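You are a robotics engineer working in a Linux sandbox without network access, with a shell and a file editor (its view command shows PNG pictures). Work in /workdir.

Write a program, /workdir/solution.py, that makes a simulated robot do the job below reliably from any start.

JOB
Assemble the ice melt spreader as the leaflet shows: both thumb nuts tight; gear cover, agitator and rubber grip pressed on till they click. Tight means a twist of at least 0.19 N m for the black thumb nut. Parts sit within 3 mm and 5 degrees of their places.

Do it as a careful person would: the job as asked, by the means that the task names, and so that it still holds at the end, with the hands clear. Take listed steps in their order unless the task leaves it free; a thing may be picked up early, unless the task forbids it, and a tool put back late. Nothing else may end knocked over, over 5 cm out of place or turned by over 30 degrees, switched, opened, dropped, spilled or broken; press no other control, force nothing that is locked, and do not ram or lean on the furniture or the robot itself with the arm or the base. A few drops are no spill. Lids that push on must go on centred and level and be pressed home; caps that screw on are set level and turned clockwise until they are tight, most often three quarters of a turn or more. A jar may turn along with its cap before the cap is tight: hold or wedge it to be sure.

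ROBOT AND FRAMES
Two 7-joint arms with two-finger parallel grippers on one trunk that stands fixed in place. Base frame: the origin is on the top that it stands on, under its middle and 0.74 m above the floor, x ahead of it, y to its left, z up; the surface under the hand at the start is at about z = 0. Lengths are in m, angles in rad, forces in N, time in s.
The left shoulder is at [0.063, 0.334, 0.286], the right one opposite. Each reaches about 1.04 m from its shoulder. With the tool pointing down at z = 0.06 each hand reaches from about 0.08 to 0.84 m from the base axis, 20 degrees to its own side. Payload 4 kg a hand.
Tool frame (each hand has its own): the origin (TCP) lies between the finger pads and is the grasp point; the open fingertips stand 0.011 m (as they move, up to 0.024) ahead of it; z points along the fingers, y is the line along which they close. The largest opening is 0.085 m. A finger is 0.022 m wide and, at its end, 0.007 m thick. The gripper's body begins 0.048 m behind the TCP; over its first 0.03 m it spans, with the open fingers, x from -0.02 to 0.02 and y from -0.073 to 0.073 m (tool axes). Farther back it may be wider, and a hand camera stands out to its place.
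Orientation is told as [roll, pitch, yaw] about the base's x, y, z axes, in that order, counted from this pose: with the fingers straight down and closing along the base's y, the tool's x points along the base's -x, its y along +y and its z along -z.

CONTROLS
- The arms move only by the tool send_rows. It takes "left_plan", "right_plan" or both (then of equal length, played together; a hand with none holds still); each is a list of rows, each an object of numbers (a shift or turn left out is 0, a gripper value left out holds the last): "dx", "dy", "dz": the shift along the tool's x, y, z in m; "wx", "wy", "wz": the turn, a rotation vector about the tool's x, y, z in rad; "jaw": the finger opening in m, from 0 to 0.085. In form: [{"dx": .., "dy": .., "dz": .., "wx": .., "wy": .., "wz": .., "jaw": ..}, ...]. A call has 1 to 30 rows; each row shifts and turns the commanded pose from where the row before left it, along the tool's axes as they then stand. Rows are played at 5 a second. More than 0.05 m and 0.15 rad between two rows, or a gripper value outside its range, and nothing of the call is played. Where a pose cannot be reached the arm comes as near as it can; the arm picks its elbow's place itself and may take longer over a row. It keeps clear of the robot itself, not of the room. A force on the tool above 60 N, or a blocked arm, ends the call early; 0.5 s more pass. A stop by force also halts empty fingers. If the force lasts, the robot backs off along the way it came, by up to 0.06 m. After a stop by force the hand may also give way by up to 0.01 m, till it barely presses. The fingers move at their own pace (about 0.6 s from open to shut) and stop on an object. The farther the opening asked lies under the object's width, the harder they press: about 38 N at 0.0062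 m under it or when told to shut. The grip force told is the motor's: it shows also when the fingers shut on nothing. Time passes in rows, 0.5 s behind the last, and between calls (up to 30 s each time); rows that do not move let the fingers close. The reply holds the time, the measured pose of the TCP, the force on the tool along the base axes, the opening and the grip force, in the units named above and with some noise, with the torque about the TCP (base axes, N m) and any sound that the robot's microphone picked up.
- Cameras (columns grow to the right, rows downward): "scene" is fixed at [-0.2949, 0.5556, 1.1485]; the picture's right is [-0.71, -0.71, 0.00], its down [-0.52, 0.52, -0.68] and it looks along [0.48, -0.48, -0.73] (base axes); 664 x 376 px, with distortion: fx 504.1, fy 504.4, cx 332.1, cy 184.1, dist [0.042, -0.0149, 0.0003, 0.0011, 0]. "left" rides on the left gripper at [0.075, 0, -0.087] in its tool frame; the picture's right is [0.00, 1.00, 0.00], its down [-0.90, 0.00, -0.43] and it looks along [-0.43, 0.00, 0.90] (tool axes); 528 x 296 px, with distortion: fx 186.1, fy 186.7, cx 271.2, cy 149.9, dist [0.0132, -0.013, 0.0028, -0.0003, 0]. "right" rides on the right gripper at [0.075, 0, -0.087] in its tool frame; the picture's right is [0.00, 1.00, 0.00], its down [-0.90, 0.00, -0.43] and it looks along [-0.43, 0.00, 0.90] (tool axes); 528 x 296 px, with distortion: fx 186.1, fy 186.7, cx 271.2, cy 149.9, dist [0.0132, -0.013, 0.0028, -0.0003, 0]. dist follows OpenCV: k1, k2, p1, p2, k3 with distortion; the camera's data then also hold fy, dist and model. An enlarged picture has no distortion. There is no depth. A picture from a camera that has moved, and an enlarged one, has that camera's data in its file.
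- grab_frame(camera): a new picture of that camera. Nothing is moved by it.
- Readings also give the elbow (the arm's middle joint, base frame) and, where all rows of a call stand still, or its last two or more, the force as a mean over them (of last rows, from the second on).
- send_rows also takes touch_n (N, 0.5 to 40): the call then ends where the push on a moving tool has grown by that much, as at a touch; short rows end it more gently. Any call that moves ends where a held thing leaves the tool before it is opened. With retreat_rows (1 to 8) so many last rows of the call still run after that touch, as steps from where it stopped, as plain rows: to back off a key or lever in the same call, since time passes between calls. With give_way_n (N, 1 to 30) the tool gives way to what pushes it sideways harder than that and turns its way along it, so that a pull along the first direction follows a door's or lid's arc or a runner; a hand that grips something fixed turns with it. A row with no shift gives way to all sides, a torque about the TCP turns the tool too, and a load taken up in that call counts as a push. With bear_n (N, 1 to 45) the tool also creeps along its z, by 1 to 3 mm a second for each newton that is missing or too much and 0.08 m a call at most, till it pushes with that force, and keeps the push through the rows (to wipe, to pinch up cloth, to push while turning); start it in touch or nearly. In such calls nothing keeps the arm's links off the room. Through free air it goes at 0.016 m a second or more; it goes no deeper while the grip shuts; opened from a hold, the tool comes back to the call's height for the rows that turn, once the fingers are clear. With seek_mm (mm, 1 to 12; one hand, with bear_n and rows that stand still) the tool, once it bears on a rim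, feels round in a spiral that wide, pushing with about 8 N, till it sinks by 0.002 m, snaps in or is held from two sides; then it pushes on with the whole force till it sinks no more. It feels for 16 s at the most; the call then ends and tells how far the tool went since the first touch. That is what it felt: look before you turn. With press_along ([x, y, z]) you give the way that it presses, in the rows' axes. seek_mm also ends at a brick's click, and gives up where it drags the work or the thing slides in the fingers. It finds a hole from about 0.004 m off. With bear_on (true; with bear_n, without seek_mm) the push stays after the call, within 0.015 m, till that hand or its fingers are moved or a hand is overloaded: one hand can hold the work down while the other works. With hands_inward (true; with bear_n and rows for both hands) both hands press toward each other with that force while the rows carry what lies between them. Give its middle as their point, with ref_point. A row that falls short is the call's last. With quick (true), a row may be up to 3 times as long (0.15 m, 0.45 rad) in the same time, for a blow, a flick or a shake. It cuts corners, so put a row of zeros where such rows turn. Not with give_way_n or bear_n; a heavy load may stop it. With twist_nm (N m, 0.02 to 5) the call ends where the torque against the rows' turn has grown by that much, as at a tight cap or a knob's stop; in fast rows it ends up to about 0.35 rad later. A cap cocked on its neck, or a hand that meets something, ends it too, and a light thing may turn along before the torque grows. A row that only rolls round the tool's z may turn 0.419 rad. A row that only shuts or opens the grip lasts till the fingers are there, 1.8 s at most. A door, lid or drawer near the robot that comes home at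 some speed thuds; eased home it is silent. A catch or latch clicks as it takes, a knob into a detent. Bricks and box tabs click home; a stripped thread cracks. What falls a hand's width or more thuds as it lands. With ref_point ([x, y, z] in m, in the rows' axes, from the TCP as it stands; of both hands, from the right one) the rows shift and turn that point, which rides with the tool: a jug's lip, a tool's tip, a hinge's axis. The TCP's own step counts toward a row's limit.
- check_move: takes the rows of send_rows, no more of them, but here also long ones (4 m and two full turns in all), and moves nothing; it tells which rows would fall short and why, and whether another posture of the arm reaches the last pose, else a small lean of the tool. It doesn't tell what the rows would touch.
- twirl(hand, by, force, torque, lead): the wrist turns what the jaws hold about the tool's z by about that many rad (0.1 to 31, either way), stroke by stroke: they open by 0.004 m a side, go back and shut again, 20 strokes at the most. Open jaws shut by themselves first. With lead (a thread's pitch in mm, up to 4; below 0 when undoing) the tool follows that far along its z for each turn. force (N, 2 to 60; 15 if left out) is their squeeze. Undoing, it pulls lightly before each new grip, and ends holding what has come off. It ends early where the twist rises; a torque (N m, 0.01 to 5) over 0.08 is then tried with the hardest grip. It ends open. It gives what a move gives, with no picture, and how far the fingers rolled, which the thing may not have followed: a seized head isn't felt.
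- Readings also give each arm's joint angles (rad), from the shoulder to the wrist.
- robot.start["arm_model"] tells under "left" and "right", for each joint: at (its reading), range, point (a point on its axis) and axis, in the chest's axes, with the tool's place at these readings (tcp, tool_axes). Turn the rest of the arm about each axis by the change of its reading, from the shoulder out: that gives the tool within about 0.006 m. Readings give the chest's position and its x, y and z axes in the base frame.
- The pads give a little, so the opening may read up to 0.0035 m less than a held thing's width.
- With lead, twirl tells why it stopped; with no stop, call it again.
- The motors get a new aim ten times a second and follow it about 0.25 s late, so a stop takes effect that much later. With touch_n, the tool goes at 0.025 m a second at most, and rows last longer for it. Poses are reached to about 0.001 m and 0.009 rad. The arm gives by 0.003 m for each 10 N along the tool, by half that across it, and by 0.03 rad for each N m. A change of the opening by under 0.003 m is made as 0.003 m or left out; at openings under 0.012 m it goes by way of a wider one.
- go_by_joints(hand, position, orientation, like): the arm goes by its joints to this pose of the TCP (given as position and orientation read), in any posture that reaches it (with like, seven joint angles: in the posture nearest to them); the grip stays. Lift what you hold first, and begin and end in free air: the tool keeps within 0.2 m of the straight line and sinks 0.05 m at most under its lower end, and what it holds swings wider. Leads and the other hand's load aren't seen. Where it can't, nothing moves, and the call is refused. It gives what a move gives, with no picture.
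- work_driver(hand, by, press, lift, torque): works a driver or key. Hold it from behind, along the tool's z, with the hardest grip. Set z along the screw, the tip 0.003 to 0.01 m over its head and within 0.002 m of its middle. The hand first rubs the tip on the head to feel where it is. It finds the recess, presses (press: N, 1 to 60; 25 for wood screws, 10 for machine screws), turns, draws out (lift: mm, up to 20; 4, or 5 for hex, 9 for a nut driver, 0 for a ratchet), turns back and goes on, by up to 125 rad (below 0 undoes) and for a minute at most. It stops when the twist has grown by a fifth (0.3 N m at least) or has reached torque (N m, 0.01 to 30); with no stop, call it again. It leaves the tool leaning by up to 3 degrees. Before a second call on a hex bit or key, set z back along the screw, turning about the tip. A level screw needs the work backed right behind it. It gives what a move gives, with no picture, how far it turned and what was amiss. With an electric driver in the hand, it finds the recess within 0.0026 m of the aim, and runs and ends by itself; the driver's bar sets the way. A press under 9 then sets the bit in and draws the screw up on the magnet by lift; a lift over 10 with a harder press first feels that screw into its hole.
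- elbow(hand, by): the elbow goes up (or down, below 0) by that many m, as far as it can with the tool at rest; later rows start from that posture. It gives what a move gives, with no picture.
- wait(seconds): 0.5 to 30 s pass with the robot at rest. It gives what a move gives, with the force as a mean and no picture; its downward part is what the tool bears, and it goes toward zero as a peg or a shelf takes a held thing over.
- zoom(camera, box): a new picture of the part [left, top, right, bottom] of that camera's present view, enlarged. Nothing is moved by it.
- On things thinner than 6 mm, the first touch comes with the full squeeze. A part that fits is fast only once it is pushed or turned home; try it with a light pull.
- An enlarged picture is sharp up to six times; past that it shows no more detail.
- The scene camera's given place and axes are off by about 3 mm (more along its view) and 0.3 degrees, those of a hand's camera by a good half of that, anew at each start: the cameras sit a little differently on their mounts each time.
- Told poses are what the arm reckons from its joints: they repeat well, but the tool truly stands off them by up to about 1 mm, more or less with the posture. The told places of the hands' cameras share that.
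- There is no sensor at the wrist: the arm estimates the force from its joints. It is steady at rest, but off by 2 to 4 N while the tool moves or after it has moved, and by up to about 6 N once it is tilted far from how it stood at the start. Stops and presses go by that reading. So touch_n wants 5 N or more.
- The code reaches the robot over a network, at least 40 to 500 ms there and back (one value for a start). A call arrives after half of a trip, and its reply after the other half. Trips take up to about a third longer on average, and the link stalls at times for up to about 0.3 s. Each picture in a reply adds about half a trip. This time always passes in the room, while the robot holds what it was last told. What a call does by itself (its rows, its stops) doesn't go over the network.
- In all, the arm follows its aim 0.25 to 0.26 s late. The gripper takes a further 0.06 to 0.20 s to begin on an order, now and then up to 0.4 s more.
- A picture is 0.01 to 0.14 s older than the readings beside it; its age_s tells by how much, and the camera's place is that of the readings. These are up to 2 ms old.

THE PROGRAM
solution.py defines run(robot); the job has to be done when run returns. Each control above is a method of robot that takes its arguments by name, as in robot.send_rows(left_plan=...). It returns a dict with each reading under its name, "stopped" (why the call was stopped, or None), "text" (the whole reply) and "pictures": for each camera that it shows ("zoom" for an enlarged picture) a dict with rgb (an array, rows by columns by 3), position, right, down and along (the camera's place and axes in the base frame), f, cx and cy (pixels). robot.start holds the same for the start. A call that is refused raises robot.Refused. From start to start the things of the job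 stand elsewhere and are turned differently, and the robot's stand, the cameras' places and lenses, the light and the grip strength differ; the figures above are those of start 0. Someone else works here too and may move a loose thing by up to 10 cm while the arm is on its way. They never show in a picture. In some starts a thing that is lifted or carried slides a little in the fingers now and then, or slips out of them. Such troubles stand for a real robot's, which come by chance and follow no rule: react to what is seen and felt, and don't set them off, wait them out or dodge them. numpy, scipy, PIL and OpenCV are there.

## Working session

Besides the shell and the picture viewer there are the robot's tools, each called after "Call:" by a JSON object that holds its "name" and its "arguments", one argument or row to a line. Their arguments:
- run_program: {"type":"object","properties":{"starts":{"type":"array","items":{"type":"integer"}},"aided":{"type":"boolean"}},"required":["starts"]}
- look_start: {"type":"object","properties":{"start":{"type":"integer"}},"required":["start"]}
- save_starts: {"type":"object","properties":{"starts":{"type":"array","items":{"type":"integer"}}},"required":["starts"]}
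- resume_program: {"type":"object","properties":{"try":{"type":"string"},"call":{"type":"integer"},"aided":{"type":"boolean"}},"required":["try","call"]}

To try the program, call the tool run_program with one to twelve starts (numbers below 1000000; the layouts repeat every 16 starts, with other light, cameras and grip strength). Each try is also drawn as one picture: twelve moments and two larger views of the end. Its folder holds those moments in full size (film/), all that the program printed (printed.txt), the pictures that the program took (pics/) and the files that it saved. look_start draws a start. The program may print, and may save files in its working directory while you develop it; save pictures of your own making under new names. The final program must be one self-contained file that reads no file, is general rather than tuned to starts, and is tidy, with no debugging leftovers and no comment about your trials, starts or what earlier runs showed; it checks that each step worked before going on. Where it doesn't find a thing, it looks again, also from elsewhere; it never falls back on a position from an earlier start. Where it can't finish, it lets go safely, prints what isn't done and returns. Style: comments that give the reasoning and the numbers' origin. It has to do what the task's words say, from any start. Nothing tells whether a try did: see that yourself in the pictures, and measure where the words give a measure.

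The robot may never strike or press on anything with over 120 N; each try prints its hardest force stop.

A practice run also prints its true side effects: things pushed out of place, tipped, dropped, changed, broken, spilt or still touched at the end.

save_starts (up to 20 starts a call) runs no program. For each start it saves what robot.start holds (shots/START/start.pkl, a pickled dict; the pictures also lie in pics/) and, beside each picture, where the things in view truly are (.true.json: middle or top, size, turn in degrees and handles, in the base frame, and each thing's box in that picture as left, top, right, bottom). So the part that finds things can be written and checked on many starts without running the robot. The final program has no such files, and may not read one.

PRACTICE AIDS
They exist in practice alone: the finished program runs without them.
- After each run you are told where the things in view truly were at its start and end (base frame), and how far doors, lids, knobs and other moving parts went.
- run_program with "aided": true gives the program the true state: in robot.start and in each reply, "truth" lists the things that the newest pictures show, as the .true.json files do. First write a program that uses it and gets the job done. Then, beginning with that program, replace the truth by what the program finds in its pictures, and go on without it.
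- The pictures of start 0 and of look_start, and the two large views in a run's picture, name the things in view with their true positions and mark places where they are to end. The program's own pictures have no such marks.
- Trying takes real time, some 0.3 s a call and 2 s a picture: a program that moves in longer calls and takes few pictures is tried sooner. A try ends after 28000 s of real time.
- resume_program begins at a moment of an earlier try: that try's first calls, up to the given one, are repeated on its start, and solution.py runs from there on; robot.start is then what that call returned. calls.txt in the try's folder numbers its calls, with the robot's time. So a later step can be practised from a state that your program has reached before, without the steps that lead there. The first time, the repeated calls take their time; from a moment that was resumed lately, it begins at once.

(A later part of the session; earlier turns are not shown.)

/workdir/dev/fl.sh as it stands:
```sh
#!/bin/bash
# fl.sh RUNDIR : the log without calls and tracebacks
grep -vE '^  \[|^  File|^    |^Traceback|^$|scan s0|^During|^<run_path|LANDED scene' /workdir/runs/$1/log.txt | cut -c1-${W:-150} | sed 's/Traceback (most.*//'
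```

```bash
cd /workdir && cat src/e_motion.py; sed -n 262,272p src/i_steps.py
```

```text
# ---------------------------------------------------------------- moving

class Trouble(Exception):
    """A step did not go as it should; it is tried again from what is then seen."""


class Askew(Trouble):
    """The part sits so badly in the fingers that it has to be put down and taken anew."""


class Refusal(Trouble):
    """The robot would not make a move."""


class Thing:
    """Something in the room, with its pose once that is known."""

    lost = False

    def __init__(self, name, shape, margin=2 * MM):
        self.name, self.shape, self.margin = name, shape, margin
        self.pose = None
        self.set_shape(shape)

    def set_shape(self, shape):
        self.shape, self.outline, self.corners = shape, shape.outline(), np.vstack(shape.solids())
        self.middle = (self.outline.min(0) + self.outline.max(0)) / 2
        self.radius = np.linalg.norm(self.outline - self.middle, axis=1).max() + 5 * MM

    def centre(self, T=None):
        return apply(self.pose if T is None else T, self.middle)


class Room:
    """All that the hands must keep off."""

    def __init__(self):
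        self.things = []
        self.wall = None        # a pose on the table's far edge whose x axis points into the wall

    def clearance(self, balls, skip=()):
        """The least free space around these balls, less each obstacle's margin; 0.05 m at most."""
        centres, radii = balls[:, :3], balls[:, 3]
        # Only the fingertips have any business near the table.
        least = min(0.05, np.min(centres[:, 2] - radii - 0.2 * (radii - 4 * MM)))
        if self.wall is not None:
            # A shelf juts out from the wall to 0.11 m before the table's edge, from 0.55 m up.
            # The wall's direction is taken from the leaflet, which stands askew by up to 5 degrees;
            # the 2 cm of free air on all long ways cover part of that doubt.
            local = apply(inv(self.wall), centres)
            ahead = -local[:, 0] - np.maximum(0.08 * np.abs(local[:, 1]) - 0.02, 0)
            before, below = ahead - 0.115, 0.54 - centres[:, 2]
            shelf = np.hypot(np.maximum(before, 0), np.maximum(below, 0)) + np.minimum(np.maximum(before, below), 0)
            least = min(least, np.min(np.minimum(ahead + 0.01, shelf) - radii))
        for thing in self.things:
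            if thing.pose is None or thing in skip:
                continue
            near = np.linalg.norm(centres - thing.centre(), axis=1) - radii - thing.radius - thing.margin < least
            if near.any():
                gaps = thing.shape.distance(apply(inv(thing.pose), centres[near])) - radii[near]
                least = min(least, gaps.min() - thing.margin)
        return least


def gap(a, b):
    """The least distance between two sets of balls."""
    return float(np.min(cdist(a[:, :3], b[:, :3]) - a[:, 3:] - b[:, 3]))


class Hand:
    """One arm with its gripper and camera."""

    def __init__(self, robot, name, room):
        self.robot, self.name, self.room, self.other = robot, name, room, None
        start = robot.start
        chest = pose(np.array(start['chest axes'], float).T, start['chest position'])
        self.arm = Kinematics(start['arm_model'][name], chest)
        column = Thing(name + ' column', Shape().tube(47, 0, 335), 6 * MM)
        column.pose = shift(*self.arm.shoulder[:2])
        self.column = column
        self.shoulder = np.r_[self.arm.shoulder, 0.06][None]       # a ball that stays even when the arm leans away
        room.things.append(column)
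        self.lens = View(start['pictures'][name])
        self.held, self.hold = None, None   # the part in the fingers, and its pose in the tool frame
        self.grasp, self.first_hold = None, None    # the hold as it was planned, and as it first came out
        self.calibrated, self.refused = False, []   # refused: postures, each with that of the other arm
        self.way_back = None                        # where the tool stood before a move that was blocked
        self.note(start)
        self.aim, self.jaw, self.settled = self.tool, WIDE, True
        self.mount = inv(self.tool) @ self.lens.pose        # the camera's pose in the tool frame

    # -- readings

    def note(self, reply):
        self.reply = reply
        angles = Rotation.from_euler('xyz', reply[self.name + '_orientation'])
        self.tool = pose(angles.as_matrix(), reply[self.name + '_position']) @ DOWN
        self.q = np.array(reply[self.name + '_joint angles'], float)
        self.width = reply[self.name + '_width']
        self.twist = reply[self.name + '_torque'][2]
        self.force = np.array(reply[self.name + '_ft_force'], float)  # DEV
        if self.held:
            self.held.pose = self.tool @ self.hold

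    def call(self, control, **arguments):
        try:
            reply = getattr(self.robot, control)(**arguments)
        except self.robot.Refused as refusal:
            raise Refusal(f'the {self.name} arm refused {control}: {refusal}') from None
        # A snap is told once, in whichever reply comes next; a picture's reply has no readings.
        if self.held and 'snap' in reply.get('heard', ''):
            self.held.clicked = True
        before = self.tool
        if control not in ('grab_frame', 'zoom'):
            self.note(reply)
            self.other.note(reply)
            self.settled = False
        trace(self, control, arguments, reply)  # DEV
        if 'blocked' in str(reply.get('stopped')):
            self.aim, self.way_back = self.tool, before
            raise Trouble(f'the {self.name} arm was blocked')
        # The jaws are told to go well under a part's width, and only the part keeps them from it.
        if self.held and self.width < self.jaw + 1.2 * MM:
            part, self.held, self.aim = self.held, None, self.tool
            dropped(self, part, reply)  # DEV
            part.fall()
            raise Trouble(f'the {part.name} has slipped out')
        return reply

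    def settle(self):
        """The arm creeps on by some 0.5 mm after a call has returned."""
        if not self.settled:
            self.call('wait', seconds=0.5)
        self.settled = True

    # -- looking

    def screens(self, tool, jaw, load=None):
        """What hides the room from the hand's camera: the fingers and a load (shape, pose in the tool)."""
        return [(finger_screen(jaw), tool)] + ([(load[0], tool @ load[1])] if load else [])

    def held_shape(self):
        return self.held.squeezed(self.hold[1, :3], self.width)

    def load(self):
        return (self.held_shape(), self.hold) if self.held else None

    def camera(self, tool, jaw, load=None):
        """The camera as it would be with the tool there."""
        return Camera(tool @ self.mount, self.lens.f, self.lens.centre, self.lens.size,
                      self.screens(tool, jaw, load))

    def look(self, points=None, border=0.0):
        """A new picture: the whole view, or enlarged to hold these points with a border around."""
        self.settle()
        if points is None:
            picture = self.call('grab_frame', camera=self.name)['pictures'][self.name]
        else:
            box = zoom_box(self.camera(self.tool, self.width), points, border)
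            picture = self.call('zoom', camera=self.name, box=box)['pictures']['zoom']
        # The camera's told place stands about 1 mm off the tool's, so it is reckoned from the tool.
        view = View(picture, self.tool @ self.mount, self.screens(self.tool, self.width, self.load()))
        keep(view, picture)  # DEV
        return view

    def calibrate(self):
        """Finds how the camera truly sits on the hand, from the empty fingers that it sees."""
        if self.calibrated or self.held:
            return
        pads = pad_shape(self.width)
        views = [self.look(apply(self.tool, (0, side * (self.width / 2 + 3 * MM), -0.008)), 0.018) for side in (-1, 1)]
        for view in views:
            view.screens = []
        eye = views[0].pose
        guess = sweep(views, pads, [self.tool], grid(8 * MM, 0.7 * MM, np.eye(3)), 0.7 * MM)[0][1]
        T = refine(views, pads, guess, (2 * MM,) * 3 + (0.004,) * 3, eye, reach=1 * MM)
        note('pads', support(views, pads, T)[0], T, self.tool, views, pads, ())  # DEV
        if support(views, pads, T)[0] > 0.8:
            self.mount, self.calibrated = inv(T) @ eye, True

    # -- checking moves beforehand

    def balls(self, q, jaw):
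        """The tool's pose and the balls of the arm; the first three lie at its own column."""
        tool, links = self.arm.link_balls(q)
        hand = hand_balls(round(jaw, 3))
        return tool, np.vstack([links, np.c_[apply(tool, hand[:, :3]), hand[:, 3]]])

    def cargo(self):
        return self.held and (self.held, self.hold)

    def clearance(self, q, jaw, skip=(), load=None, avoid=None):
        """The least free space around the arm, and around a load (thing, pose in the tool), in posture q."""
        tool, balls = self.balls(q, jaw)
        skip = [*skip, self.held]
        least = min(self.room.clearance(balls[9:], skip), self.room.clearance(balls[:9], skip + [self.column]),
                    gap(balls[16:], balls[:7]))
        if load:
            points = apply(tool @ load[1], load[0].outline)
            points = np.c_[points, np.full(len(points), 4 * MM)]
            least = min(least, self.room.clearance(points, skip + [load[0]]), gap(points, balls[:9]))
            balls = np.vstack([balls, points])
        if avoid is not None:
            least = min(least, gap(balls, avoid) - 0.02)
        return least

    def line_clearance(self, poses, jaw, skip=()):
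        """The least free space along straight moves through poses; negative if the arm can't follow."""
        least, last = 1.0, None
        for A, B in zip(poses, poses[1:]):
            count = 2 + int(norm(B[:3, 3] - A[:3, 3]) / 0.025)
            for share in np.linspace(0, 1, count)[(0 if last is None else 1):]:
                # The margin leaves room for the elbow, which wanders a little in straight moves.
                q = self.arm.solve(between(A, B, share), 0.15)
                if q is None or (last is not None and np.abs(q - last).max() > 1.0):
                    return -1.0
                least, last = min(least, self.clearance(q, jaw, skip, avoid=self.other.shoulder)), q
                if least < 0:
                    return least
        return least

    def free_share(self, move, least):
        """What share of a move by rows leaves the arm's links this much room, or as much as they have."""
        now, *later = (self.room.clearance(self.balls(q, self.width)[1][:16], [self.column, self.held])
                       for q in (self.q, *self.arm.following(self.q, move)))
        return np.cumprod(np.array(later) > min(least, now - 2 * MM)).mean()

    # -- moves

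    def move(self, goal, step=0.03, jaw=None, still=0, **options):
        """Goes straight to goal, in rows of at most step, and stands still for some rows more."""
        start = self.aim
        # The robot does not feel the room with its links till they lean on it. The balls are some 10 mm too fat.
        if self.free_share(inv(start) @ goal, -5 * MM) < 1:
            raise Trouble(f'the {self.name} arm has no room to move')
        # A row may turn by 0.15 rad at most, and a call may have 30 rows.
        length, angle = norm(goal[:3, 3] - start[:3, 3]), norm(rotvec(inv(start) @ goal))
        count = max(1, int(np.ceil(max(length / step, angle / 0.1))))
        poses = [between(start, goal, i / count) for i in range(count + 1)]
        rows = [dict(zip(('dx', 'dy', 'dz', 'wx', 'wy', 'wz'), np.r_[D[:3, 3], rotvec(D)].tolist()))
                for D in (inv(A) @ B for A, B in zip(poses, poses[1:]))] + [{'dz': 0.0}] * still
        if jaw is not None:
            rows[0]['jaw'] = self.jaw = float(jaw)
        for first in range(0, len(rows), 30):
            reply = self.call('send_rows', **{self.name + '_plan': rows[first:first + 30]}, **options)
            if reply['stopped']:
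                break
        # Rows count from the commanded pose; a stop or a press sets that to where the tool is.
        self.aim = self.tool if reply['stopped'] or 'bear_n' in options else goal
        self.settled = still >= 3 and not reply['stopped']
        return reply

    def reach(self, goal, step=5 * MM, point=(0, 0, 0), within=1.5 * MM, force=8):
        """Goes straight to goal through free air, and corrects until this point of the tool is there."""
        for attempt in range(4):
            if self.move(goal, step, still=3, touch_n=force)['stopped']:
                raise Trouble(f'the {self.name} hand met something: {self.reply["stopped"]}')
            miss = apply(self.tool, point) - apply(goal, point)
            twist = rotvec(self.tool @ inv(goal))
            if norm(miss) > 12 * MM or norm(twist) > 0.1:
                self.aim = self.tool
                raise Trouble(f'the {self.name} arm fell short')
            if norm(miss[:2]) < within and abs(miss[2]) < 1.5 * MM and norm(twist) < 0.012:
                break
            # The arm lands on a grid of about 1 mm and 0.01 rad, so a full correction overshoots.
            if attempt < 3:
                self.aim = pose(turn(*twist * (norm(twist) > 0.009))[:3, :3] @ goal[:3, :3], goal[:3, 3] + 0.7 * miss)

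    def jaws(self, opening):
        self.jaw = float(np.clip(opening, 0, WIDE))
        return self.call('send_rows', **{self.name + '_plan': [{'jaw': self.jaw}, {'dz': 0.0}, {'dz': 0.0}]})

    def room_to_roll(self, angle):
        """How much of this roll of the tool the arm has room for. While the wrist is far from its middle,
        the robot lets the elbow sink aside with each roll, so that is raised again where room runs short."""
        if self.free_share(turn(z=angle), 10 * MM) < 1:
            self.call('elbow', hand=self.name, by=0.1)
        return angle * max(self.free_share(turn(z=angle), 10 * MM), 0.2)

    def follow(self, path):
        """Goes by the joints through these postures."""
        for end in path:
            # Short legs leave the robot no choice of its own about the way between.
            count = 1 + int(np.abs((end - self.q) * (1, 1, 1, 0.8, 0.6, 0.6, 0.25)).max() / 0.9)
            for q in np.linspace(self.q, end, count + 1)[1:]:
                self.leg(q)

    def leg(self, q, splits=2):
        """Goes to the posture q. Where the robot finds no way there, it often finds one for each half."""
        goal = self.arm.forward(q)[0]
        angles = Rotation.from_matrix((goal @ DOWN)[:3, :3]).as_euler('xyz')
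        try:
            reply = self.call('go_by_joints', hand=self.name, position=goal[:3, 3].tolist(),
                              orientation=angles.tolist(), like=q.tolist())
        except Refusal:
            log('REFUSED', f1(self.q, 1, 2), '->', f1(q, 1, 2), traceback.format_exc().split('refused go_by_joints')[-1].strip()[:200])  # DEV
            if not splits:
                self.refused.append((q, self.other.q))
                raise
            self.leg((self.q + q) / 2, splits - 1)
            return self.leg(q, splits - 1)
        if reply['stopped'] or norm(self.tool[:3, 3] - goal[:3, 3]) > 0.01:
            self.aim = self.tool
            raise Trouble(f'the {self.name} arm was stopped on its way: {reply["stopped"]}')
        self.aim = goal

    def rests(self):
        """Postures with the hand high, all round: from leaning right back to hanging 0.4 m out, and
        stretched upward, which gets an arm past the shelf where its shoulder stands close to the wall."""
        bends = ((-0.85, 1.7, 1.85), (-0.35, 2.1, 1.39), (-0.05, 1.95, 1.24), (0.3, 1.55, 1.29), (-0.55, 0.6, 0.4))
        return [np.array([azimuth, rise, 0, bend, 0, flex, 0]) * self.arm.signs
                for azimuth in np.arange(-165, 166, 15) * DEG for rise, bend, flex in bends]

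    def route(self, goal, other):
        """The shortest chain of postures to goal through free air, with the other arm in posture other."""
        avoid = self.other.balls(other, self.other.width)[1]
        refused = [q for q, theirs in self.refused if norm(theirs - other) < 0.3]

        @functools.lru_cache(None)
        def room(q):
            return self.clearance(np.array(q), self.width, load=self.cargo(), avoid=avoid)

        ends = [(self.arm.forward(q)[0], room(tuple(q))) for q in (self.q, goal)]

        def roomy(q):
            """2 cm of free air; less only close to an end of the way that has less itself."""
            tool = self.arm.forward(q)[0][:3, 3]
            if any(norm(q - bad) < min(0.2, 0.5 * norm(self.q - bad)) for bad in refused):
                return False
            return room(tuple(q)) >= min([0.02] + [left - 2 * MM + 0.15 * norm(tool - T[:3, 3]) for T, left in ends])

        def free(a, b):
            count = 2 + int(np.abs((b - a) * (0.8, 0.8, 0.5, 0.6, 0.3, 0.3, 0.12)).max() / 0.02)
            return all(roomy(a + (b - a) * i / count) for i in sorted(range(1, count), key=lambda i: -(i & -i)))

        if norm(goal - self.q) < 0.02 or free(self.q, goal):
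            return [goal]
        nearby = [self.arm.solve(shift(z=z) @ T) for T, _ in ends for z in (-0.04, 0.05, 0.11, 0.2)]
        nodes = np.array([self.q, goal] + [q for q in nearby + self.rests() if q is not None and roomy(q)])
        lengths = 0.3 + np.linalg.norm((nodes[:, None] - nodes) * (1, 1, 1, 1, 0.5, 0.5, 0.15), axis=2)
        lengths[0, 1], good = np.inf, set()
        # Legs are checked only once the shortest chain uses them.
        for _ in range(500):
            before = dijkstra(lengths, indices=0, return_predecessors=True)[1]
            if before[1] < 0:
                break
            chain = [1]
            while chain[0] != 0:
                chain.insert(0, before[chain[0]])
            for leg in zip(chain, chain[1:]):
                if leg not in good and not free(*nodes[list(leg)]):
                    lengths[leg] = lengths[leg[::-1]] = np.inf
                    break
                good.add(leg)
            else:
                return list(nodes[chain[1:]])
        return None

    def retreats(self, postures):
        """Where this arm may wait while the other one takes these postures, the best place first.
        None stands for where it is."""
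        wanted = np.vstack([self.other.balls(q, WIDE)[1][::2] for q in postures])
        present = self.other.balls(self.other.q, WIDE)[1]

        def room(q):
            """The shoulder cannot get out of the way, so the free space counts only farther out."""
            balls = self.balls(q, self.width)[1]
            return min(gap(balls[3:], wanted), 0.06 + 3 * gap(balls[1:3], wanted))

        # Each arm keeps to its own side, where it is seldom in the way.
        spots = [(min(room(q), 0.16) - 0.1 * abs(q[1] + 0.85) - 0.03 * abs(q[0]) - 0.1 * (abs(q[3]) < 1), q)
                 for q in self.rests() if room(q) > 0.05 and self.clearance(q, self.width, avoid=present) > 0.02]
        # Neighbours tend to fail alike, so only places that differ are kept.
        chosen = []
        for _, q in sorted(spots, key=FIRST, reverse=True):
            chosen += [q] * all(norm(q - kept) > 0.7 for kept in chosen)
        return [None] * (room(self.q) > 0.09) + chosen[:8]

    def travel(self, T, later=()):
        """Goes to the pose T through free air; the other arm makes way for it and for later poses."""
        wanted = [self.arm.solve(pose) for pose in (T, *later)]
        if wanted[0] is None:
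            raise Trouble(f'the {self.name} arm cannot reach its goal')
        for drawn_in in (False, True):
            for spot in self.other.retreats([q for q in wanted if q is not None]):
                mine = self.route(wanted[0], self.other.q if spot is None else spot)
                theirs = [] if spot is None or mine is None else self.other.route(spot, self.q)
                if mine is not None and theirs is not None:
                    # The robot has its own idea of a free way; where it refuses one, the next is tried.
                    with contextlib.suppress(Refusal):
                        self.other.follow(theirs)
                        return self.follow(mine)
            # The arms may block each other; then this one draws in first.
            paths = (self.route(spot, self.other.q) for spot in self.retreats([self.other.q]) if spot is not None)
            self.follow([] if drawn_in else next(filter(None, paths), []))
        stuck(self, wanted)  # DEV
        raise Trouble(f'the {self.name} arm finds no free way')


def strain(hand, q):
    """A cost for postures near the ends of the joints' ranges, or with the arm stretched or folded."""
    free = np.minimum(q - hand.arm.limits[:, 0], hand.arm.limits[:, 1] - q)
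    return float(6 * np.sum(np.maximum(0.6 - free, 0) ** 2) + 0.5 * (abs(q[3]) - 1.7) ** 2)


def zoom_box(camera, points, border):
    """The part of the camera's view that holds these points; beyond six times it gains no detail."""
    pixels = camera.project(np.atleast_2d(points))
    low, high = np.clip(pixels.min(0), 0, camera.size), np.clip(pixels.max(0), 0, camera.size)
    span = high - low + 2 * border / camera.pixel(np.mean(np.atleast_2d(points), axis=0))
    half = camera.size / 2 * np.clip((span / camera.size).max(), 1 / 6, 0.98)
    middle = np.clip((low + high) / 2, half, camera.size - half)
    return np.r_[middle - half, middle + half].tolist()
        """Brings the part down onto its seat, presses or screws it fast, and lets go.
        Gives the height above the seat at which it was felt to stop."""
        if self.height(hand, seat) > 0.025:
            hand.move(raised(self.body.pose @ seat, 15 * MM) @ inv(hand.hold), step=3 * MM, touch_n=6)
        if not isinstance(part, Nut):
            self.lower(hand, self.height(hand, seat) + 5 * MM)
            self.show(hand, part, seat, 0, 'seat')  # DEV
        for force in (20, 33, 40) if part.clicks else ():
            if not part.clicked:
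                self.lower(hand, self.height(hand, seat) + 0.014, force)
                hand.move(hand.tool, still=1)
```

```bash
cd /workdir && cat src/d_arm.py; cat dev/dry.py
```

```text
# ---------------------------------------------------------------- the robot's own geometry

DOWN = pose(np.diag([-1.0, 1.0, -1.0]))     # the tool's axes at orientation [0, 0, 0]
WIDE = 0.085


def fingertip(jaw):
    """How far the fingertips stand ahead of the TCP: they swing on links of 57.5 mm."""
    return (np.sqrt(57.5 ** 2 - (min(jaw, WIDE) / MM / 2 - 5.5) ** 2) - 33.0) * MM


def finger_screen(jaw):
    """What the hand hides from its own camera."""
    half, tip = jaw / MM / 2, fingertip(jaw) / MM
    s = Shape().box(-20, 20, -75, 75, -100, -45)
    for side in (-1, 1):
        s.box(-11, 11, side * half, side * (half + 8), tip - 38, tip)
        s.box(-12, 12, side * half, side * (half + 13), tip - 38, tip - 18)
        s.box(-15, 15, side * (half + 1), side * (half + 30), tip - 60, tip - 36)
        s.box(-20, 20, side * min(half, 8), side * 70, -60, tip - 44)
    return s


def pad_shape(jaw):
    """The crisp edges of the two finger pads, by which a hand's camera finds its own mounting."""
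    half, tip = jaw / MM / 2, fingertip(jaw) / MM
    s = Shape(1.0)
    for side in (-1, 1):
        s.line((-8, side * (half + 0.1), tip), (8, side * (half + 0.1), tip))
        s.line((-10.85, side * half, tip - 4), (-10.85, side * half, tip - 22))
        for out in (1.6, 6.65):
            s.line((11, side * (half + out), tip - 5), (11, side * (half + out), tip - 36))
        for back in (3.7, 37.5):
            s.line((11, side * (half + 2.3), tip - back), (11, side * (half + 6.3), tip - back))
    return s


@functools.lru_cache(maxsize=None)
def hand_balls(jaw):
    """Balls (x, y, z, radius in the tool frame) that fill the gripper with its cameras."""
    half, tip = jaw / MM / 2, fingertip(jaw) / MM
    balls = [(0, 0, z, 40) for z in (-112, -135, -160)]
    balls += [(0, y, z, 19) for y in (-26, 0, 26) for z in (-66, -88)]
    balls += [(-42, y, z, 16) for y in (-9, 9) for z in (-90, -108)]
    balls += [(83, y, -96, 20) for y in (-8, 8)] + [(55, 0, -112, 14)]
    balls += [(68, y, -147, 17) for y in (-32, -11, 11, 32)]
    for side in (-1, 1):
        balls += [(x, side * (half + 4), tip - back, 4) for x in (-7, 0, 7) for back in (4, 11, 18, 26)]
        knuckle, crook = np.array([half + 24, tip - 50]), np.array([56 + half / 5, -62 - half / 2])
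        chain = [(half + 9, tip - 34), (half + 14, tip - 43)]
        chain += [knuckle + share * (crook - knuckle) for share in (0, 0.33, 0.67, 1)]
        balls += [(x, side * y, z, 9) for x in (-6, 6) for y, z in chain]
        balls += [(x, side * (half + 8), tip - 47, 7) for x in (-13, 13)]
    return np.array(balls) * MM


class Kinematics:
    """One arm's joints, from the model in the robot's first reply."""

    def __init__(self, model, chest):
        self.limits = np.array(model['range'], float)
        self.points = apply(chest, model['point'])
        self.axes = unit(np.array(model['axis'], float)) @ chest[:3, :3].T
        axes = Rotation.from_matrix(np.array(model['tool_axes'], float).T).as_matrix()
        self.tool = chest @ pose(axes, model['tcp'])
        # Turning every joint back by its reading gives the arm at zero: straight up.
        self.tool, self.points, self.axes = self.forward(-np.array(model['at'], float))
        self.shoulder = np.r_[self.points[0, :2], self.points[1, 2]]
        self.upper, self.fore = np.diff(self.points[1::2, 2])
        self.hand = self.tool[2, 3] - self.points[5, 2]
        self.signs = np.sign(self.axes[:, 1] + self.axes[:, 2])

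    def forward(self, q):
        """The tool's pose, and a point and the direction of each joint's axis."""
        R, t = np.eye(3), np.zeros(3)
        points, axes = np.empty((7, 3)), np.empty((7, 3))
        for i in range(7):
            points[i], axes[i] = R @ self.points[i] + t, R @ self.axes[i]
            R = R @ cv2.Rodrigues(self.axes[i] * q[i])[0]
            t = points[i] - R @ self.points[i]
        return pose(R, t) @ self.tool, points, axes

    def jacobian(self, q):
        """The tool's pose, and how it shifts and turns with each joint."""
        tool, points, axes = self.forward(q)
        return tool, np.c_[np.cross(axes, tool[:3, 3] - points), axes].T

    def following(self, q, move):
        """The postures on the way as rows move the tool (in its own frame). The robot shares a move among all
        joints, sparing the last one a little, so that even a roll swings the elbow out by 4 cm a radian."""
        share, goal = np.array([1, 1, 1, 1, 1, 1, 0.8]), self.forward(q)[0] @ move
        for left in range(5, 0, -1):
            tool, J = self.jacobian(q)
            q = q + share * (np.linalg.pinv(J * share) @ np.r_[(goal - tool)[:3, 3], rotvec(goal @ inv(tool))]) / left
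            yield q

    def solve(self, T, margin=0.1):
        """The elbow-up posture (joint 3 at zero) that puts the tool at T, or None."""
        wrist = T[:3, 3] - self.hand * T[:3, 2] - self.shoulder
        span = norm(wrist)
        bend = (span ** 2 - self.upper ** 2 - self.fore ** 2) / (2 * self.upper * self.fore)
        if not -0.9 < bend < 0.985:
            return None
        bend = np.arccos(bend)
        azimuth = np.arctan2(wrist[1], wrist[0])
        rise = np.arccos(wrist[2] / span) - np.arctan2(self.fore * np.sin(bend), self.upper + self.fore * np.cos(bend))
        rest = inv(turn(z=azimuth) @ turn(y=rise + bend)) @ T @ inv(self.tool)
        q = np.array([azimuth, rise, 0, bend, bearing(rest), lean(rest), roll(rest)]) * self.signs
        # The links are set off sideways by a few millimetres, which Newton steps take up.
        for _ in range(3):
            now, J = self.jacobian(q)
            error = np.r_[T[:3, 3] - now[:3, 3], cv2.Rodrigues(T[:3, :3] @ now[:3, :3].T)[0].ravel()]
            J = J * [1, 1, 0, 1, 1, 1, 1]
            q = q + np.linalg.solve(J.T @ J + 1e-5 * np.eye(7), J.T @ error)
        q = wrap(q)
        # The elbow's bend does not depend on where the robot puts the elbow, so it needs less margin.
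        margin = margin * np.array([1, 1, 1, 0.3, 1, 1, 1])
        within = np.all((q > self.limits[:, 0] + margin) & (q < self.limits[:, 1] - margin))
        # A wrist that is nearly straight would have to spin to follow small moves.
        return q if within and abs(q[5]) > 0.3 and norm(error) < 0.005 else None

    def link_balls(self, q):
        """The tool's pose, and balls that fill the upper arm, the forearm and the wrist."""
        tool, points, _ = self.forward(q)
        flange = apply(tool, (0, 0, -0.17))
        links = ((points[1], points[3], 9, 0.055), (points[3], points[5], 7, 0.05), (points[5], flange, 4, 0.045))
        return tool, np.vstack([np.c_[np.linspace(a, b, count), np.full(count, r)] for a, b, count, r in links])
# offline: the whole job on made-up layouts, with ideal sensing. usage: dry.py first last
exec(open('/workdir/dev/off.py').read())
QUIET = len(sys.argv) > 2
EVENTS = []
def say(*a):
    if str(a[0]).startswith(('==', 'stand', 'STUCK')): EVENTS.append(' '.join(map(str, a)))
def log(*a):
    if a[0] == 'MISHAP': EVENTS.append('MISHAP ' + str(a[1]) + ' @ ' + ' '.join(l.split(', in ')[-1] for l in a[2].split('\n') if ', in ' in l))
def trace(*a): pass
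def note(*a, **k): pass
def print_(*a): pass
Hand.look = lambda self, *a, **k: None
Hand.calibrate = lambda self: None
class Sim2(Sim):
    def elbow(s, **k): return s.reply()
    def send_rows(s, **k):
        h = [h for h in s.b.hands if h.name + '_plan' in k][0]; st = s.state[h.name]
        for row in k[h.name + '_plan']:
            T = st['T'] @ shift(*[row.get(a, 0) for a in ('dx', 'dy', 'dz')]) @ turn(*[row.get(a, 0) for a in ('wx', 'wy', 'wz')])
            q = h.arm.solve(T, 0.0)
            if q is None or np.abs(q - st['q']).max() > 1.2: return s.reply()
            st['q'], st['T'] = q, T
            if 'jaw' in row: st['w'] = max(row['jaw'], s.b.closing); s.b.closing = 0
        return s.reply()
class Dry(Bench):
    closing = 0
    def fit_body(self, *a, **k): pass
    def fit_spindle(self, *a): pass
    def fit_part(self, part, views, radius):
        if radius == 2 * MM: self.closing = self.width
    def grip(self, hand, part, grasp):
        self.width = grasp.width; Bench.grip(self, hand, part, grasp)
    def fit_hold(self, *a): pass
    def sight(self, *a): pass
    def look_at_body(self, *a): return []
    def take(self, hand, part, grasp):
        self.grip(hand, part, grasp)
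        hand.held, hand.hold, hand.grasp, part.fitted = part, inv(hand.tool) @ part.pose, grasp, None
        hand.first_hold = hand.hold
    def put_in(self, hand, part, seat):
        self.seat = seat; Bench.put_in(self, hand, part, seat)
    def set_down(self, hand, T):
        self.seat = None; self.down = T; Bench.set_down(self, hand, T)
    def hook_on(self, hand, cover, seat):
        hand.move(raised(hand.aim, -self.height(hand, seat) + 0.003))
    def lower(self, hand, depth, force=6, step=1.5 * MM):
        room = self.height(hand, self.seat) if self.seat is not None else hand.held.pose[2, 3] - self.down[2, 3]
        hand.move(raised(hand.aim, -min(depth, room)), step=0.01)
        if force >= 20: hand.held.clicked = True
        return depth > room
    def measure(self, hand, part, seat, sure=0):
        part.pose, part.fitted = self.body.pose @ seat, seat
    def screw_down(self, hand, nut):
        hand.jaws(nut.width + 14 * MM)
        for a in (-1.2, 2.4, -1.2):
            if hand.free_share(turn(z=a), 10 * MM) < 1: EVENTS.append('TIGHT ROLL %.1f' % hand.free_share(turn(z=a), 10 * MM))
            hand.move(hand.aim @ turn(z=a))
    def drag(self, part): raise Trouble('drag')
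BASE = [bench_at(n) for n in range(16)]
def made_up(rng):
    n = int(rng.integers(16)); r = Sim2(n); b = Dry(r); seed(b, truths(n)); r.attach(b)
    L = b.leaflet.pose = shift(*rng.uniform(-0.015, 0.015, 2)) @ b.leaflet.pose
    things = [b.body, b.rest, b.holder] + b.parts[1:]
    for t in things: t.pose = None
    b.parts[0].pose = None
    for t in things:
        i = b.room.things.index(t)
        for attempt in range(300):
            o = BASE[int(rng.integers(16))]; src = o.room.things[i].pose
            if src is None or o.leaflet.pose is None: continue
            T = L @ inv(o.leaflet.pose) @ src
            T = shift(*rng.uniform(-0.02, 0.02, 2)) @ spun(T, rng.uniform(0, 6.3) * (t is not b.rest), t.centre(T))
            if t is b.parts[1]:
                T = t.lying(T)
                if rng.random() < 0.15: T = b.rest.pose @ inv(BASE[1].rest.pose) @ BASE[1].parts[1].pose; break
            c = t.centre(T)
            reach = [norm((c - h.arm.shoulder)[:2]) for h in b.hands]
            if min(reach) > 0.72 or c[0] < 0.04: continue
            if least_distance([k for k in b.room.things if k.pose is not None], apply(T, t.outline)) > (0.045 if attempt < 200 else 0.025): break
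        t.pose, t.lost = T, False
    b.parts[0].pose = b.holder.pose @ shift(z=0.005); b.parts[0].lost = False
    b.room.wall = L @ shift(0.12)
    return n, b
import io
for k in range(int(sys.argv[1]), int(sys.argv[-1]) + 1):
    t = time.time(); EVENTS.clear(); n, b = made_up(np.random.default_rng(k)); result = 'ok'; B = b.body.pose
    with contextlib.redirect_stdout(io.StringIO()):
        try:
            for p in b.parts: b.fit(p)
        except Trouble as e: result = 'FAIL ' + p.name + ': ' + str(e)
        except Exception as e: result = 'CRASH ' + traceback.format_exc()
    costs = [float(e.split('cost ')[1].split()[0]) for e in EVENTS if 'cost' in e and 'carried' not in e]
    bad = collections.Counter(e for e in EVENTS if e.startswith(('MISHAP', 'TIGHT')))
    print(k, 'stand', n, 'body', f1(b.body.centre(B)[:2], n=0), '%.0f' % (heading(B) / DEG), result, 'max %.1f' % max(costs or [0]), 'push' * any(e.startswith('stand') and 'None' not in e for e in EVENTS), dict(bad) or '', '%.0fs' % (time.time() - t), flush=True)
    if not QUIET: print('\n'.join(EVENTS))
```

```bash
cd /workdir && W=170 dev/fl.sh 084_start365 | sed -n '/black thumb nut\|thumb nut/,$p' | head -70; grep -h "grip .* idle" runs/08[034]_start*/log.txt | cut -c1-170
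```

```text
n15 find black thumb nut s0.77 d 0.0 0.0 0.0 r 0.0 0.0 0.0
  nut 0.77 444 -148 8 yaw 0
n16 find black thumb nut s0.57 d 0.0 0.0 0.0 r 0.0 0.0 0.0
  nut 0.57 300 -562 7 yaw -26
n17 find gear spindle s0.92 d 0.0 0.0 0.0 r 0.0 0.0 0.0
  spindle 0.92 543 -23 64 yaw 89
n18 pads s0.99 d -0.4 -1.0 -1.4 r 0.1 -0.1 -0.2
n20 find spreader body s0.43 d 0.0 0.0 0.0 r 0.0 0.0 0.0
  body 0.43 320 -344 60 yaw 103
n21 find hopper s0.26 d 0.0 0.0 0.0 r 0.0 0.0 0.0
  hopper 0.26 308 -312 39 yaw -0
n22 find hopper s0.38 d 0.0 0.0 0.0 r 0.0 0.0 0.0
  hopper 0.38 574 -666 41 yaw 0
n23 find lump sieve s0.88 d 0.0 0.0 0.0 r 0.0 0.0 0.0
  sieve 0.88 281 -572 12 yaw 1
lookout left 150 -120 300 0
n25 find spreader body s0.50 d 0.0 0.0 0.0 r 0.0 0.0 0.0
  body 0.50 257 -290 61 yaw 5
n26 find hopper s0.25 d 0.0 0.0 0.0 r 0.0 0.0 0.0
  hopper 0.25 252 -280 39 yaw 0
n27 find spinner disc s0.90 d 0.0 0.0 0.0 r 0.0 0.0 0.0
  disc 0.90 253 85 12 yaw 49
n28 find black thumb nut s0.76 d 0.0 0.0 0.0 r 0.0 0.0 0.0
  nut 0.76 210 -35 8 yaw -26
lookout right 150 -480 300 0
n30 find spreader body s0.87 d 0.0 0.0 0.0 r 0.0 0.0 0.0
  body 0.87 266 -300 61 yaw 3
  flip lead 0.17 266 -300 61 yaw 3
n31 find gear crank s0.84 d 0.0 0.0 0.0 r 0.0 0.0 0.0
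  crank 0.84 190 -394 23 yaw 180
lookout right 390 -600 300 0
n33 find hopper s0.84 d 0.0 0.0 0.0 r 0.0 0.0 0.0
  hopper 0.84 577 -664 41 yaw 5
== gear spindle: left, tilt 0 cost 0.5
n34 gear spindle s0.97 d 0.4 -0.3 0.2 r -0.1 -0.0 0.1
n35 gear spindle s0.96 d -0.1 -0.0 0.1 r 0.0 -0.0 -0.0
n36 gear spindle s0.93 d 0.1 0.1 -0.2 r 0.1 -0.0 0.0
width 7.7 of 8.0
n37 gripped s0.97 d -0.1 -0.1 0.0 r 0.1 -0.1 0.1
n38 hold s0.95 d -0.0 0.3 -0.1 r -0.2 -0.0 0.1
n39 body s0.91 d -0.5 0.2 0.8 r -0.0 -0.1 0.2
n40 body s0.91 d 0.2 -0.0 0.7 r -0.0 -0.1 -0.0
  10 free h 5.3 off -0.3 -0.1 rot -0.1 0.3 0.0
seat h -0.0 off -0.2 0.0 rot -0.1 0.3 0.0
n41 body s0.92 d -0.2 0.1 0.6 r 0.0 -0.1 -0.0
n42 check s0.99 d -0.6 -0.2 2.1 r 0.2 0.0 0.2
checked -0.6 -0.2 2.1 rot 0.2 0.0 0.2
== gear crank: carried by right, tilts 35 36 w 14 cost 3.4 to 520 99 lean 70 -> 69
n43 gear crank s0.81 d -0.1 0.4 1.8 r 0.4 0.2 0.2
n44 gear crank s0.76 d -0.3 0.2 -0.5 r 0.9 0.1 0.3
n45 gear crank s0.84 d 0.1 0.3 -0.3 r -2.2 0.6 1.8
width 13.9 of 14.5
n46 gripped s0.86 d -0.4 -0.6 0.5 r -0.0 -0.1 -0.0
n47 hold s0.85 d -0.1 -0.2 0.0 r -0.2 -0.5 -0.2
== gear crank: right, tilt 1 cost 2.3
n48 gear crank s0.93 d -0.8 -0.8 0.7 r 0.6 -0.2 -2.0
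n49 gear crank s0.88 d 0.1 -0.0 0.3 r -0.2 0.2 -0.1
n50 gear crank s0.92 d 0.5 0.0 0.2 r 0.1 -0.4 -0.0
width 13.9 of 14.5
n51 gripped s0.88 d 0.0 0.3 0.0 r -0.2 0.1 -0.2
n52 hold s0.80 d 0.2 -0.1 -0.7 r 0.3 -0.9 0.1
n53 body s0.91 d -0.3 0.5 0.1 r 0.0 -0.1 -0.3
n54 body s0.94 d 0.0 0.1 0.1 r 0.1 -0.1 0.0
  12 free h 2.9 off 0.9 -0.2 rot -0.1 -0.1 -0.1
n55 hold s0.74 d -0.1 -0.1 -0.5 r 0.1 -0.9 0.0
  seen h 2.9 off 0.7 -0.3 rot -0.3 -0.1 0.0
seat h 0.7 off 0.6 -0.6 rot -0.3 0.0 0.0
n56 body s0.83 d 0.0 -0.4 0.5 r 0.0 0.1 0.0
n57 check s0.86 d -0.1 -0.0 0.5 r 0.9 0.7 -0.4
checked -0.1 -0.1 0.5 rot 0.8 0.7 -0.4
grip 31 idle 0.10 twists 0.18 0.21 0.30 Fz 5
grip 30 idle 0.07 twists 0.08 0.16 0.20 0.18 0.07 0.37 0.44 Fz 6
grip 37 idle -0.05 twists 0.25 0.20 0.12 0.18 0.35 0.41 Fz 7
grip 36 idle -0.04 twists 0.11 0.30 0.39 Fz 6
grip 33 idle 0.06 twists 0.09 0.04 0.12 0.11 0.24 0.47 Fz 4
grip 32 idle 0.04 twists 0.00 0.15 0.16 0.16 0.30 0.14 0.29 Fz 4
grip 30 idle -0.04 twists 0.02 0.15 0.08 0.40 0.28 Fz 2
grip 29 idle -0.13 twists 0.14 0.22 0.36 Fz 5
grip 38 idle -0.03 twists 0.17 0.12 0.23 0.35 Fz 1
grip 38 idle -0.05 twists 0.06 0.12 0.28 0.38 Fz 7
grip 38 idle 0.07 twists 0.16 0.18 0.18 0.20 0.27 0.18 0.18 0.08 0.33 0.39 Fz 4
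grip 39 idle -0.05 twists 0.12 0.11 0.26 0.19 0.14 0.11 0.33 0.30 Fz 3
grip 28 idle -0.10 twists 0.09 0.22 0.47 Fz 4
grip 29 idle -0.01 twists 0.07 0.21 0.11 0.20 0.25 0.24 Fz 3
grip 37 idle 0.09 twists 0.03 0.36 0.26 0.18 Fz 7
grip 38 idle 0.10 twists 0.06 0.07 0.09 0.18 0.39 0.30 Fz 2
grip 38 idle -0.19 twists 0.09 0.26 0.22 0.20 0.38 Fz 4
grip 38 idle -0.18 twists -0.06 0.03 0.16 0.14 0.32 0.39 Fz 4
grip 39 idle 0.13 twists 0.06 0.11 0.06 0.13 0.19 0.38 Fz 4
grip 39 idle 0.17 twists 0.18 0.14 0.39 Fz 3
grip 32 idle 0.06 twists 0.08 0.03 -0.02 0.16 0.28 0.29 Fz 5
grip 33 idle 0.13 twists -0.04 -0.00 0.16 0.25 0.10 0.22 0.39 Fz 4
grip 43 idle 0.13 twists 0.21 0.12 0.11 -0.05 0.08 0.20 0.15 0.30 0.45 Fz 6
grip 43 idle -0.05 twists 0.02 0.23 0.35 0.39 Fz 4
grip 34 idle -0.13 twists 0.06 0.28 0.35 0.14 Fz 5
grip 34 idle -0.10 twists 0.08 0.03 0.09 0.18 0.17 0.14 0.39 Fz 2
grip 35 idle -0.13 twists 0.19 0.40 0.51 Fz 6
grip 35 idle -0.14 twists 0.02 0.04 0.21 0.35 0.20 Fz 4
grip 38 idle -0.13 twists 0.16 0.15 0.33 0.41 Fz 5
grip 38 idle -0.12 twists 0.10 0.23 0.28 0.32 Fz 4
grip 40 idle -0.01 twists 0.13 0.26 0.16 0.18 0.28 0.27 Fz 6
grip 40 idle 0.03 twists 0.03 0.06 0.09 0.16 0.51 Fz 6
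grip 33 idle 0.01 twists 0.09 0.18 0.22 0.24 0.42 Fz 7
grip 33 idle 0.09 twists 0.11 0.17 0.27 0.17 0.07 0.30 0.41 Fz 5
grip 41 idle 0.07 twists 0.12 0.01 0.34 0.34 Fz 7
grip 41 idle 0.05 twists 0.19 0.20 0.34 Fz 4
grip 39 idle 0.00 twists 0.05 0.14 0.31 0.35 Fz 5
grip 39 idle -0.03 twists 0.12 0.27 0.07 0.31 0.40 Fz 4
grip 28 idle 0.01 twists 0.13 0.17 0.32 0.43 Fz 6
grip 28 idle -0.04 twists 0.19 0.18 0.23 0.35 Fz 6
grip 34 idle -0.08 twists 0.08 0.22 0.22 0.43 Fz 3
grip 35 idle -0.01 twists 0.25 0.09 0.36 Fz 7
grip 31 idle -0.06 twists 0.20 0.16 0.23 0.27 0.34 Fz 6
grip 31 idle 0.03 twists 0.04 0.19 0.21 0.35 Fz 4
grip 42 idle 0.22 twists 0.22 0.18 0.35 Fz 6
grip 42 idle 0.20 twists 0.13 0.16 0.26 0.21 0.40 Fz 6
grip 39 idle -0.08 twists 0.13 0.14 0.19 0.21 0.26 0.30 Fz 3
grip 39 idle 0.18 twists 0.15 -0.01 0.20 0.39 0.20 Fz 4
grip 37 idle 0.18 twists 0.10 0.02 0.07 0.12 0.25 0.22 0.20 0.37 Fz 4
grip 36 idle 0.13 twists 0.15 0.16 0.33 0.34 Fz 2
grip 36 idle -0.18 twists 0.25 0.05 0.05 0.15 0.21 0.35 Fz 2
grip 36 idle 0.17 twists -0.21 -0.18 -0.14 0.06 0.27 0.22 0.12 -0.10 -0.34 0.06 0.35 0.31 Fz 3
grip 37 idle 0.04 twists 0.30 0.15 0.29 Fz 6
grip 37 idle 0.07 twists 0.10 0.36 0.22 0.25 Fz 6
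grip 32 idle -0.02 twists 0.18 0.19 0.14 0.10 0.11 0.06 0.05 0.18 0.15 0.14 0.01 0.02 -0.09 -0.06 0.03 0.09 Fz 4
grip 31 idle -0.12 twists 0.03 0.17 0.23 0.21 0.27 Fz -0
grip 31 idle -0.18 twists 0.10 0.19 0.20 0.17 0.34 Fz 4
grip 42 idle -0.13 twists -0.02 0.04 0.16 0.15 0.26 0.43 Fz 5
grip 42 idle -0.18 twists 0.17 0.20 0.36 Fz 7
grip 41 idle -0.12 twists 0.07 0.19 0.14 0.33 0.41 Fz 4
grip 42 idle -0.14 twists 0.14 0.07 0.28 0.18 0.24 Fz 5
grip 41 idle 0.13 twists 0.02 0.08 0.09 0.18 0.28 0.44 Fz 6
grip 41 idle -0.11 twists 0.32 0.24 0.29 Fz 7
grip 32 idle 0.10 twists 0.28 0.26 0.35 Fz 4
grip 33 idle 0.10 twists -0.00 0.17 0.24 0.27 0.30 Fz 3
grip 40 idle -0.01 twists 0.16 0.17 0.09 0.21 0.14 0.39 Fz 4
grip 39 idle 0.09 twists -0.04 -0.01 0.10 0.28 0.26 0.38 Fz 7
```

```bash
cd /workdir && ls runs/084_start365; W=190 dev/fl.sh 084_start365 | sed -n '/== black thumb nut/,$p' | head -50; grep -n -A40 "== black thumb nut" runs/084_start365/log.txt | sed -n '1,5p' | cut -c1-200
```

```text
calls.txt
film
film.png
log.txt
n1.pkl
n10.pkl
n100.pkl
n101.pkl
n102.pkl
n103.pkl
n104.pkl
n105.pkl
n106.pkl
n107.pkl
n108.pkl
n109.pkl
n11.pkl
n110.pkl
n12.pkl
n13.pkl
n14.pkl
n15.pkl
n16.pkl
n17.pkl
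n18.pkl
n19.pkl
n2.pkl
n20.pkl
n21.pkl
n22.pkl
n23.pkl
n24.pkl
n25.pkl
n26.pkl
n27.pkl
n28.pkl
n29.pkl
n3.pkl
n30.pkl
n31.pkl
n32.pkl
n33.pkl
n34.pkl
n35.pkl
n36.pkl
n37.pkl
n38.pkl
n39.pkl
n4.pkl
n40.pkl
n41.pkl
n42.pkl
n43.pkl
n44.pkl
n45.pkl
n46.pkl
n47.pkl
n48.pkl
n49.pkl
n5.pkl
n50.pkl
n51.pkl
n52.pkl
n53.pkl
n54.pkl
n55.pkl
n56.pkl
n57.pkl
n58.pkl
n59.pkl
n6.pkl
n60.pkl
n61.pkl
n62.pkl
n63.pkl
n64.pkl
n65.pkl
n66.pkl
n67.pkl
n68.pkl
n69.pkl
n7.pkl
n70.pkl
n71.pkl
n72.pkl
n73.pkl
n74.pkl
n75.pkl
n76.pkl
n77.pkl
n78.pkl
n79.pkl
n8.pkl
n80.pkl
n81.pkl
n82.pkl
n83.pkl
n84.pkl
n85.pkl
n86.pkl
n87.pkl
n88.pkl
n89.pkl
n9.pkl
n90.pkl
n91.pkl
n92.pkl
n93.pkl
n94.pkl
n95.pkl
n96.pkl
n97.pkl
n98.pkl
n99.pkl
pics
printed.txt
solution.py
states.pkl
== black thumb nut: left, tilt 0 cost 1.9
n93 black thumb nut s0.91 d -0.1 0.4 -0.1 r 0.1 0.1 0.0
n94 black thumb nut s0.88 d -0.1 0.1 -0.0 r 0.1 0.0 0.0
n95 black thumb nut s0.85 d -0.1 0.3 -0.4 r 0.0 -0.0 0.0
width 25.1 of 25.0
n96 gripped s0.76 d -0.3 0.1 -0.0 r -0.0 0.2 0.0
n97 hold s0.70 d -0.0 0.2 0.1 r -0.5 -0.1 -0.2
n98 body s0.77 d 0.4 -0.6 0.7 r 0.0 -0.1 -0.0
n99 body s0.78 d 0.0 0.2 0.7 r 0.1 -0.0 0.2
  8 touch h 6.3 off -1.4 0.0 rot 0.1 0.3 0.0
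n100 body s0.82 d -2.8 -3.5 0.3 r 0.0 -0.0 1.4
n101 check s0.79 d 1.0 -1.0 5.7 r -2.7 1.4 0.4
twirled None h 5.7 q 1.32 1.16 0.08 0.40 -0.07 1.58 -1.23
n102 body s0.84 d -2.1 -1.5 0.1 r 0.1 -0.0 1.5
n103 check s0.87 d 0.7 -0.6 2.5 r 0.6 0.8 0.0
twirled None h 2.5 q 1.32 1.18 0.07 0.37 -0.07 1.60 -1.22
n104 body s0.79 d -0.5 -2.0 0.5 r -0.1 0.1 -0.1
n105 check s0.95 d 0.7 0.0 0.2 r -1.3 0.8 -0.0
twirled the twist at the wrist rose to the torqu h 0.2 q 1.32 1.16 0.06 0.41 -0.06 1.57 -1.23
grip 32 idle -0.02 twists 0.18 0.19 0.14 0.10 0.11 0.06 0.05 0.18 0.15 0.14 0.01 0.02 -0.09 -0.06 0.03 0.09 Fz 4
n106 body s0.18 d -14.8 -0.4 -0.2 r -0.0 0.1 12.8
MISHAP the spreader body is not where it was 
n108 find spreader body s0.26 d 0.0 0.0 0.0 r 0.0 0.0 0.0
  body 0.26 227 -391 61 yaw 71
lookout right 270 -360 300 180
n110 find spreader body s0.86 d 0.0 0.0 0.0 r 0.0 0.0 0.0
  body 0.86 286 -362 61 yaw -72
  flip lead 0.29 286 -362 61 yaw -72
MISHAP no hand can bring the black thumb nut to its place 
MISHAP no hand can bring the black thumb nut to its place 
MISHAP no hand can bring the black thumb nut to its place 
MISHAP no hand can bring the black thumb nut to its place 
MISHAP no hand can bring the black thumb nut to its place 
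MISHAP no hand can bring the black thumb nut to its place 
MISHAP no hand can bring the black thumb nut to its place 
MISHAP no hand can bring the black thumb nut to its place 
MISHAP no hand can bring the black thumb nut to its place 
MISHAP no hand can bring the black thumb nut to its place 
MISHAP no hand can bring the black thumb nut to its place 
294:== black thumb nut: left, tilt 0 cost 1.9
295-  [268] t427 l go_by_joints  p 444.3 -147.6 167.5 F -1 -3 2 Tz 0.06 w 85.3  
296-  [269] t428 l go_by_joints  p 443.7 -147.6 117.7 F 0 -1 4 Tz -0.04 w 85.3  
297-  [270] t430 l send_rows  p 444.1 -147.9 117.9 F -0 -1 1 Tz -0.04 w 43.7  
298-n93 black thumb nut s0.91 d -0.1 0.4 -0.1 r 0.1 0.1 0.0
```

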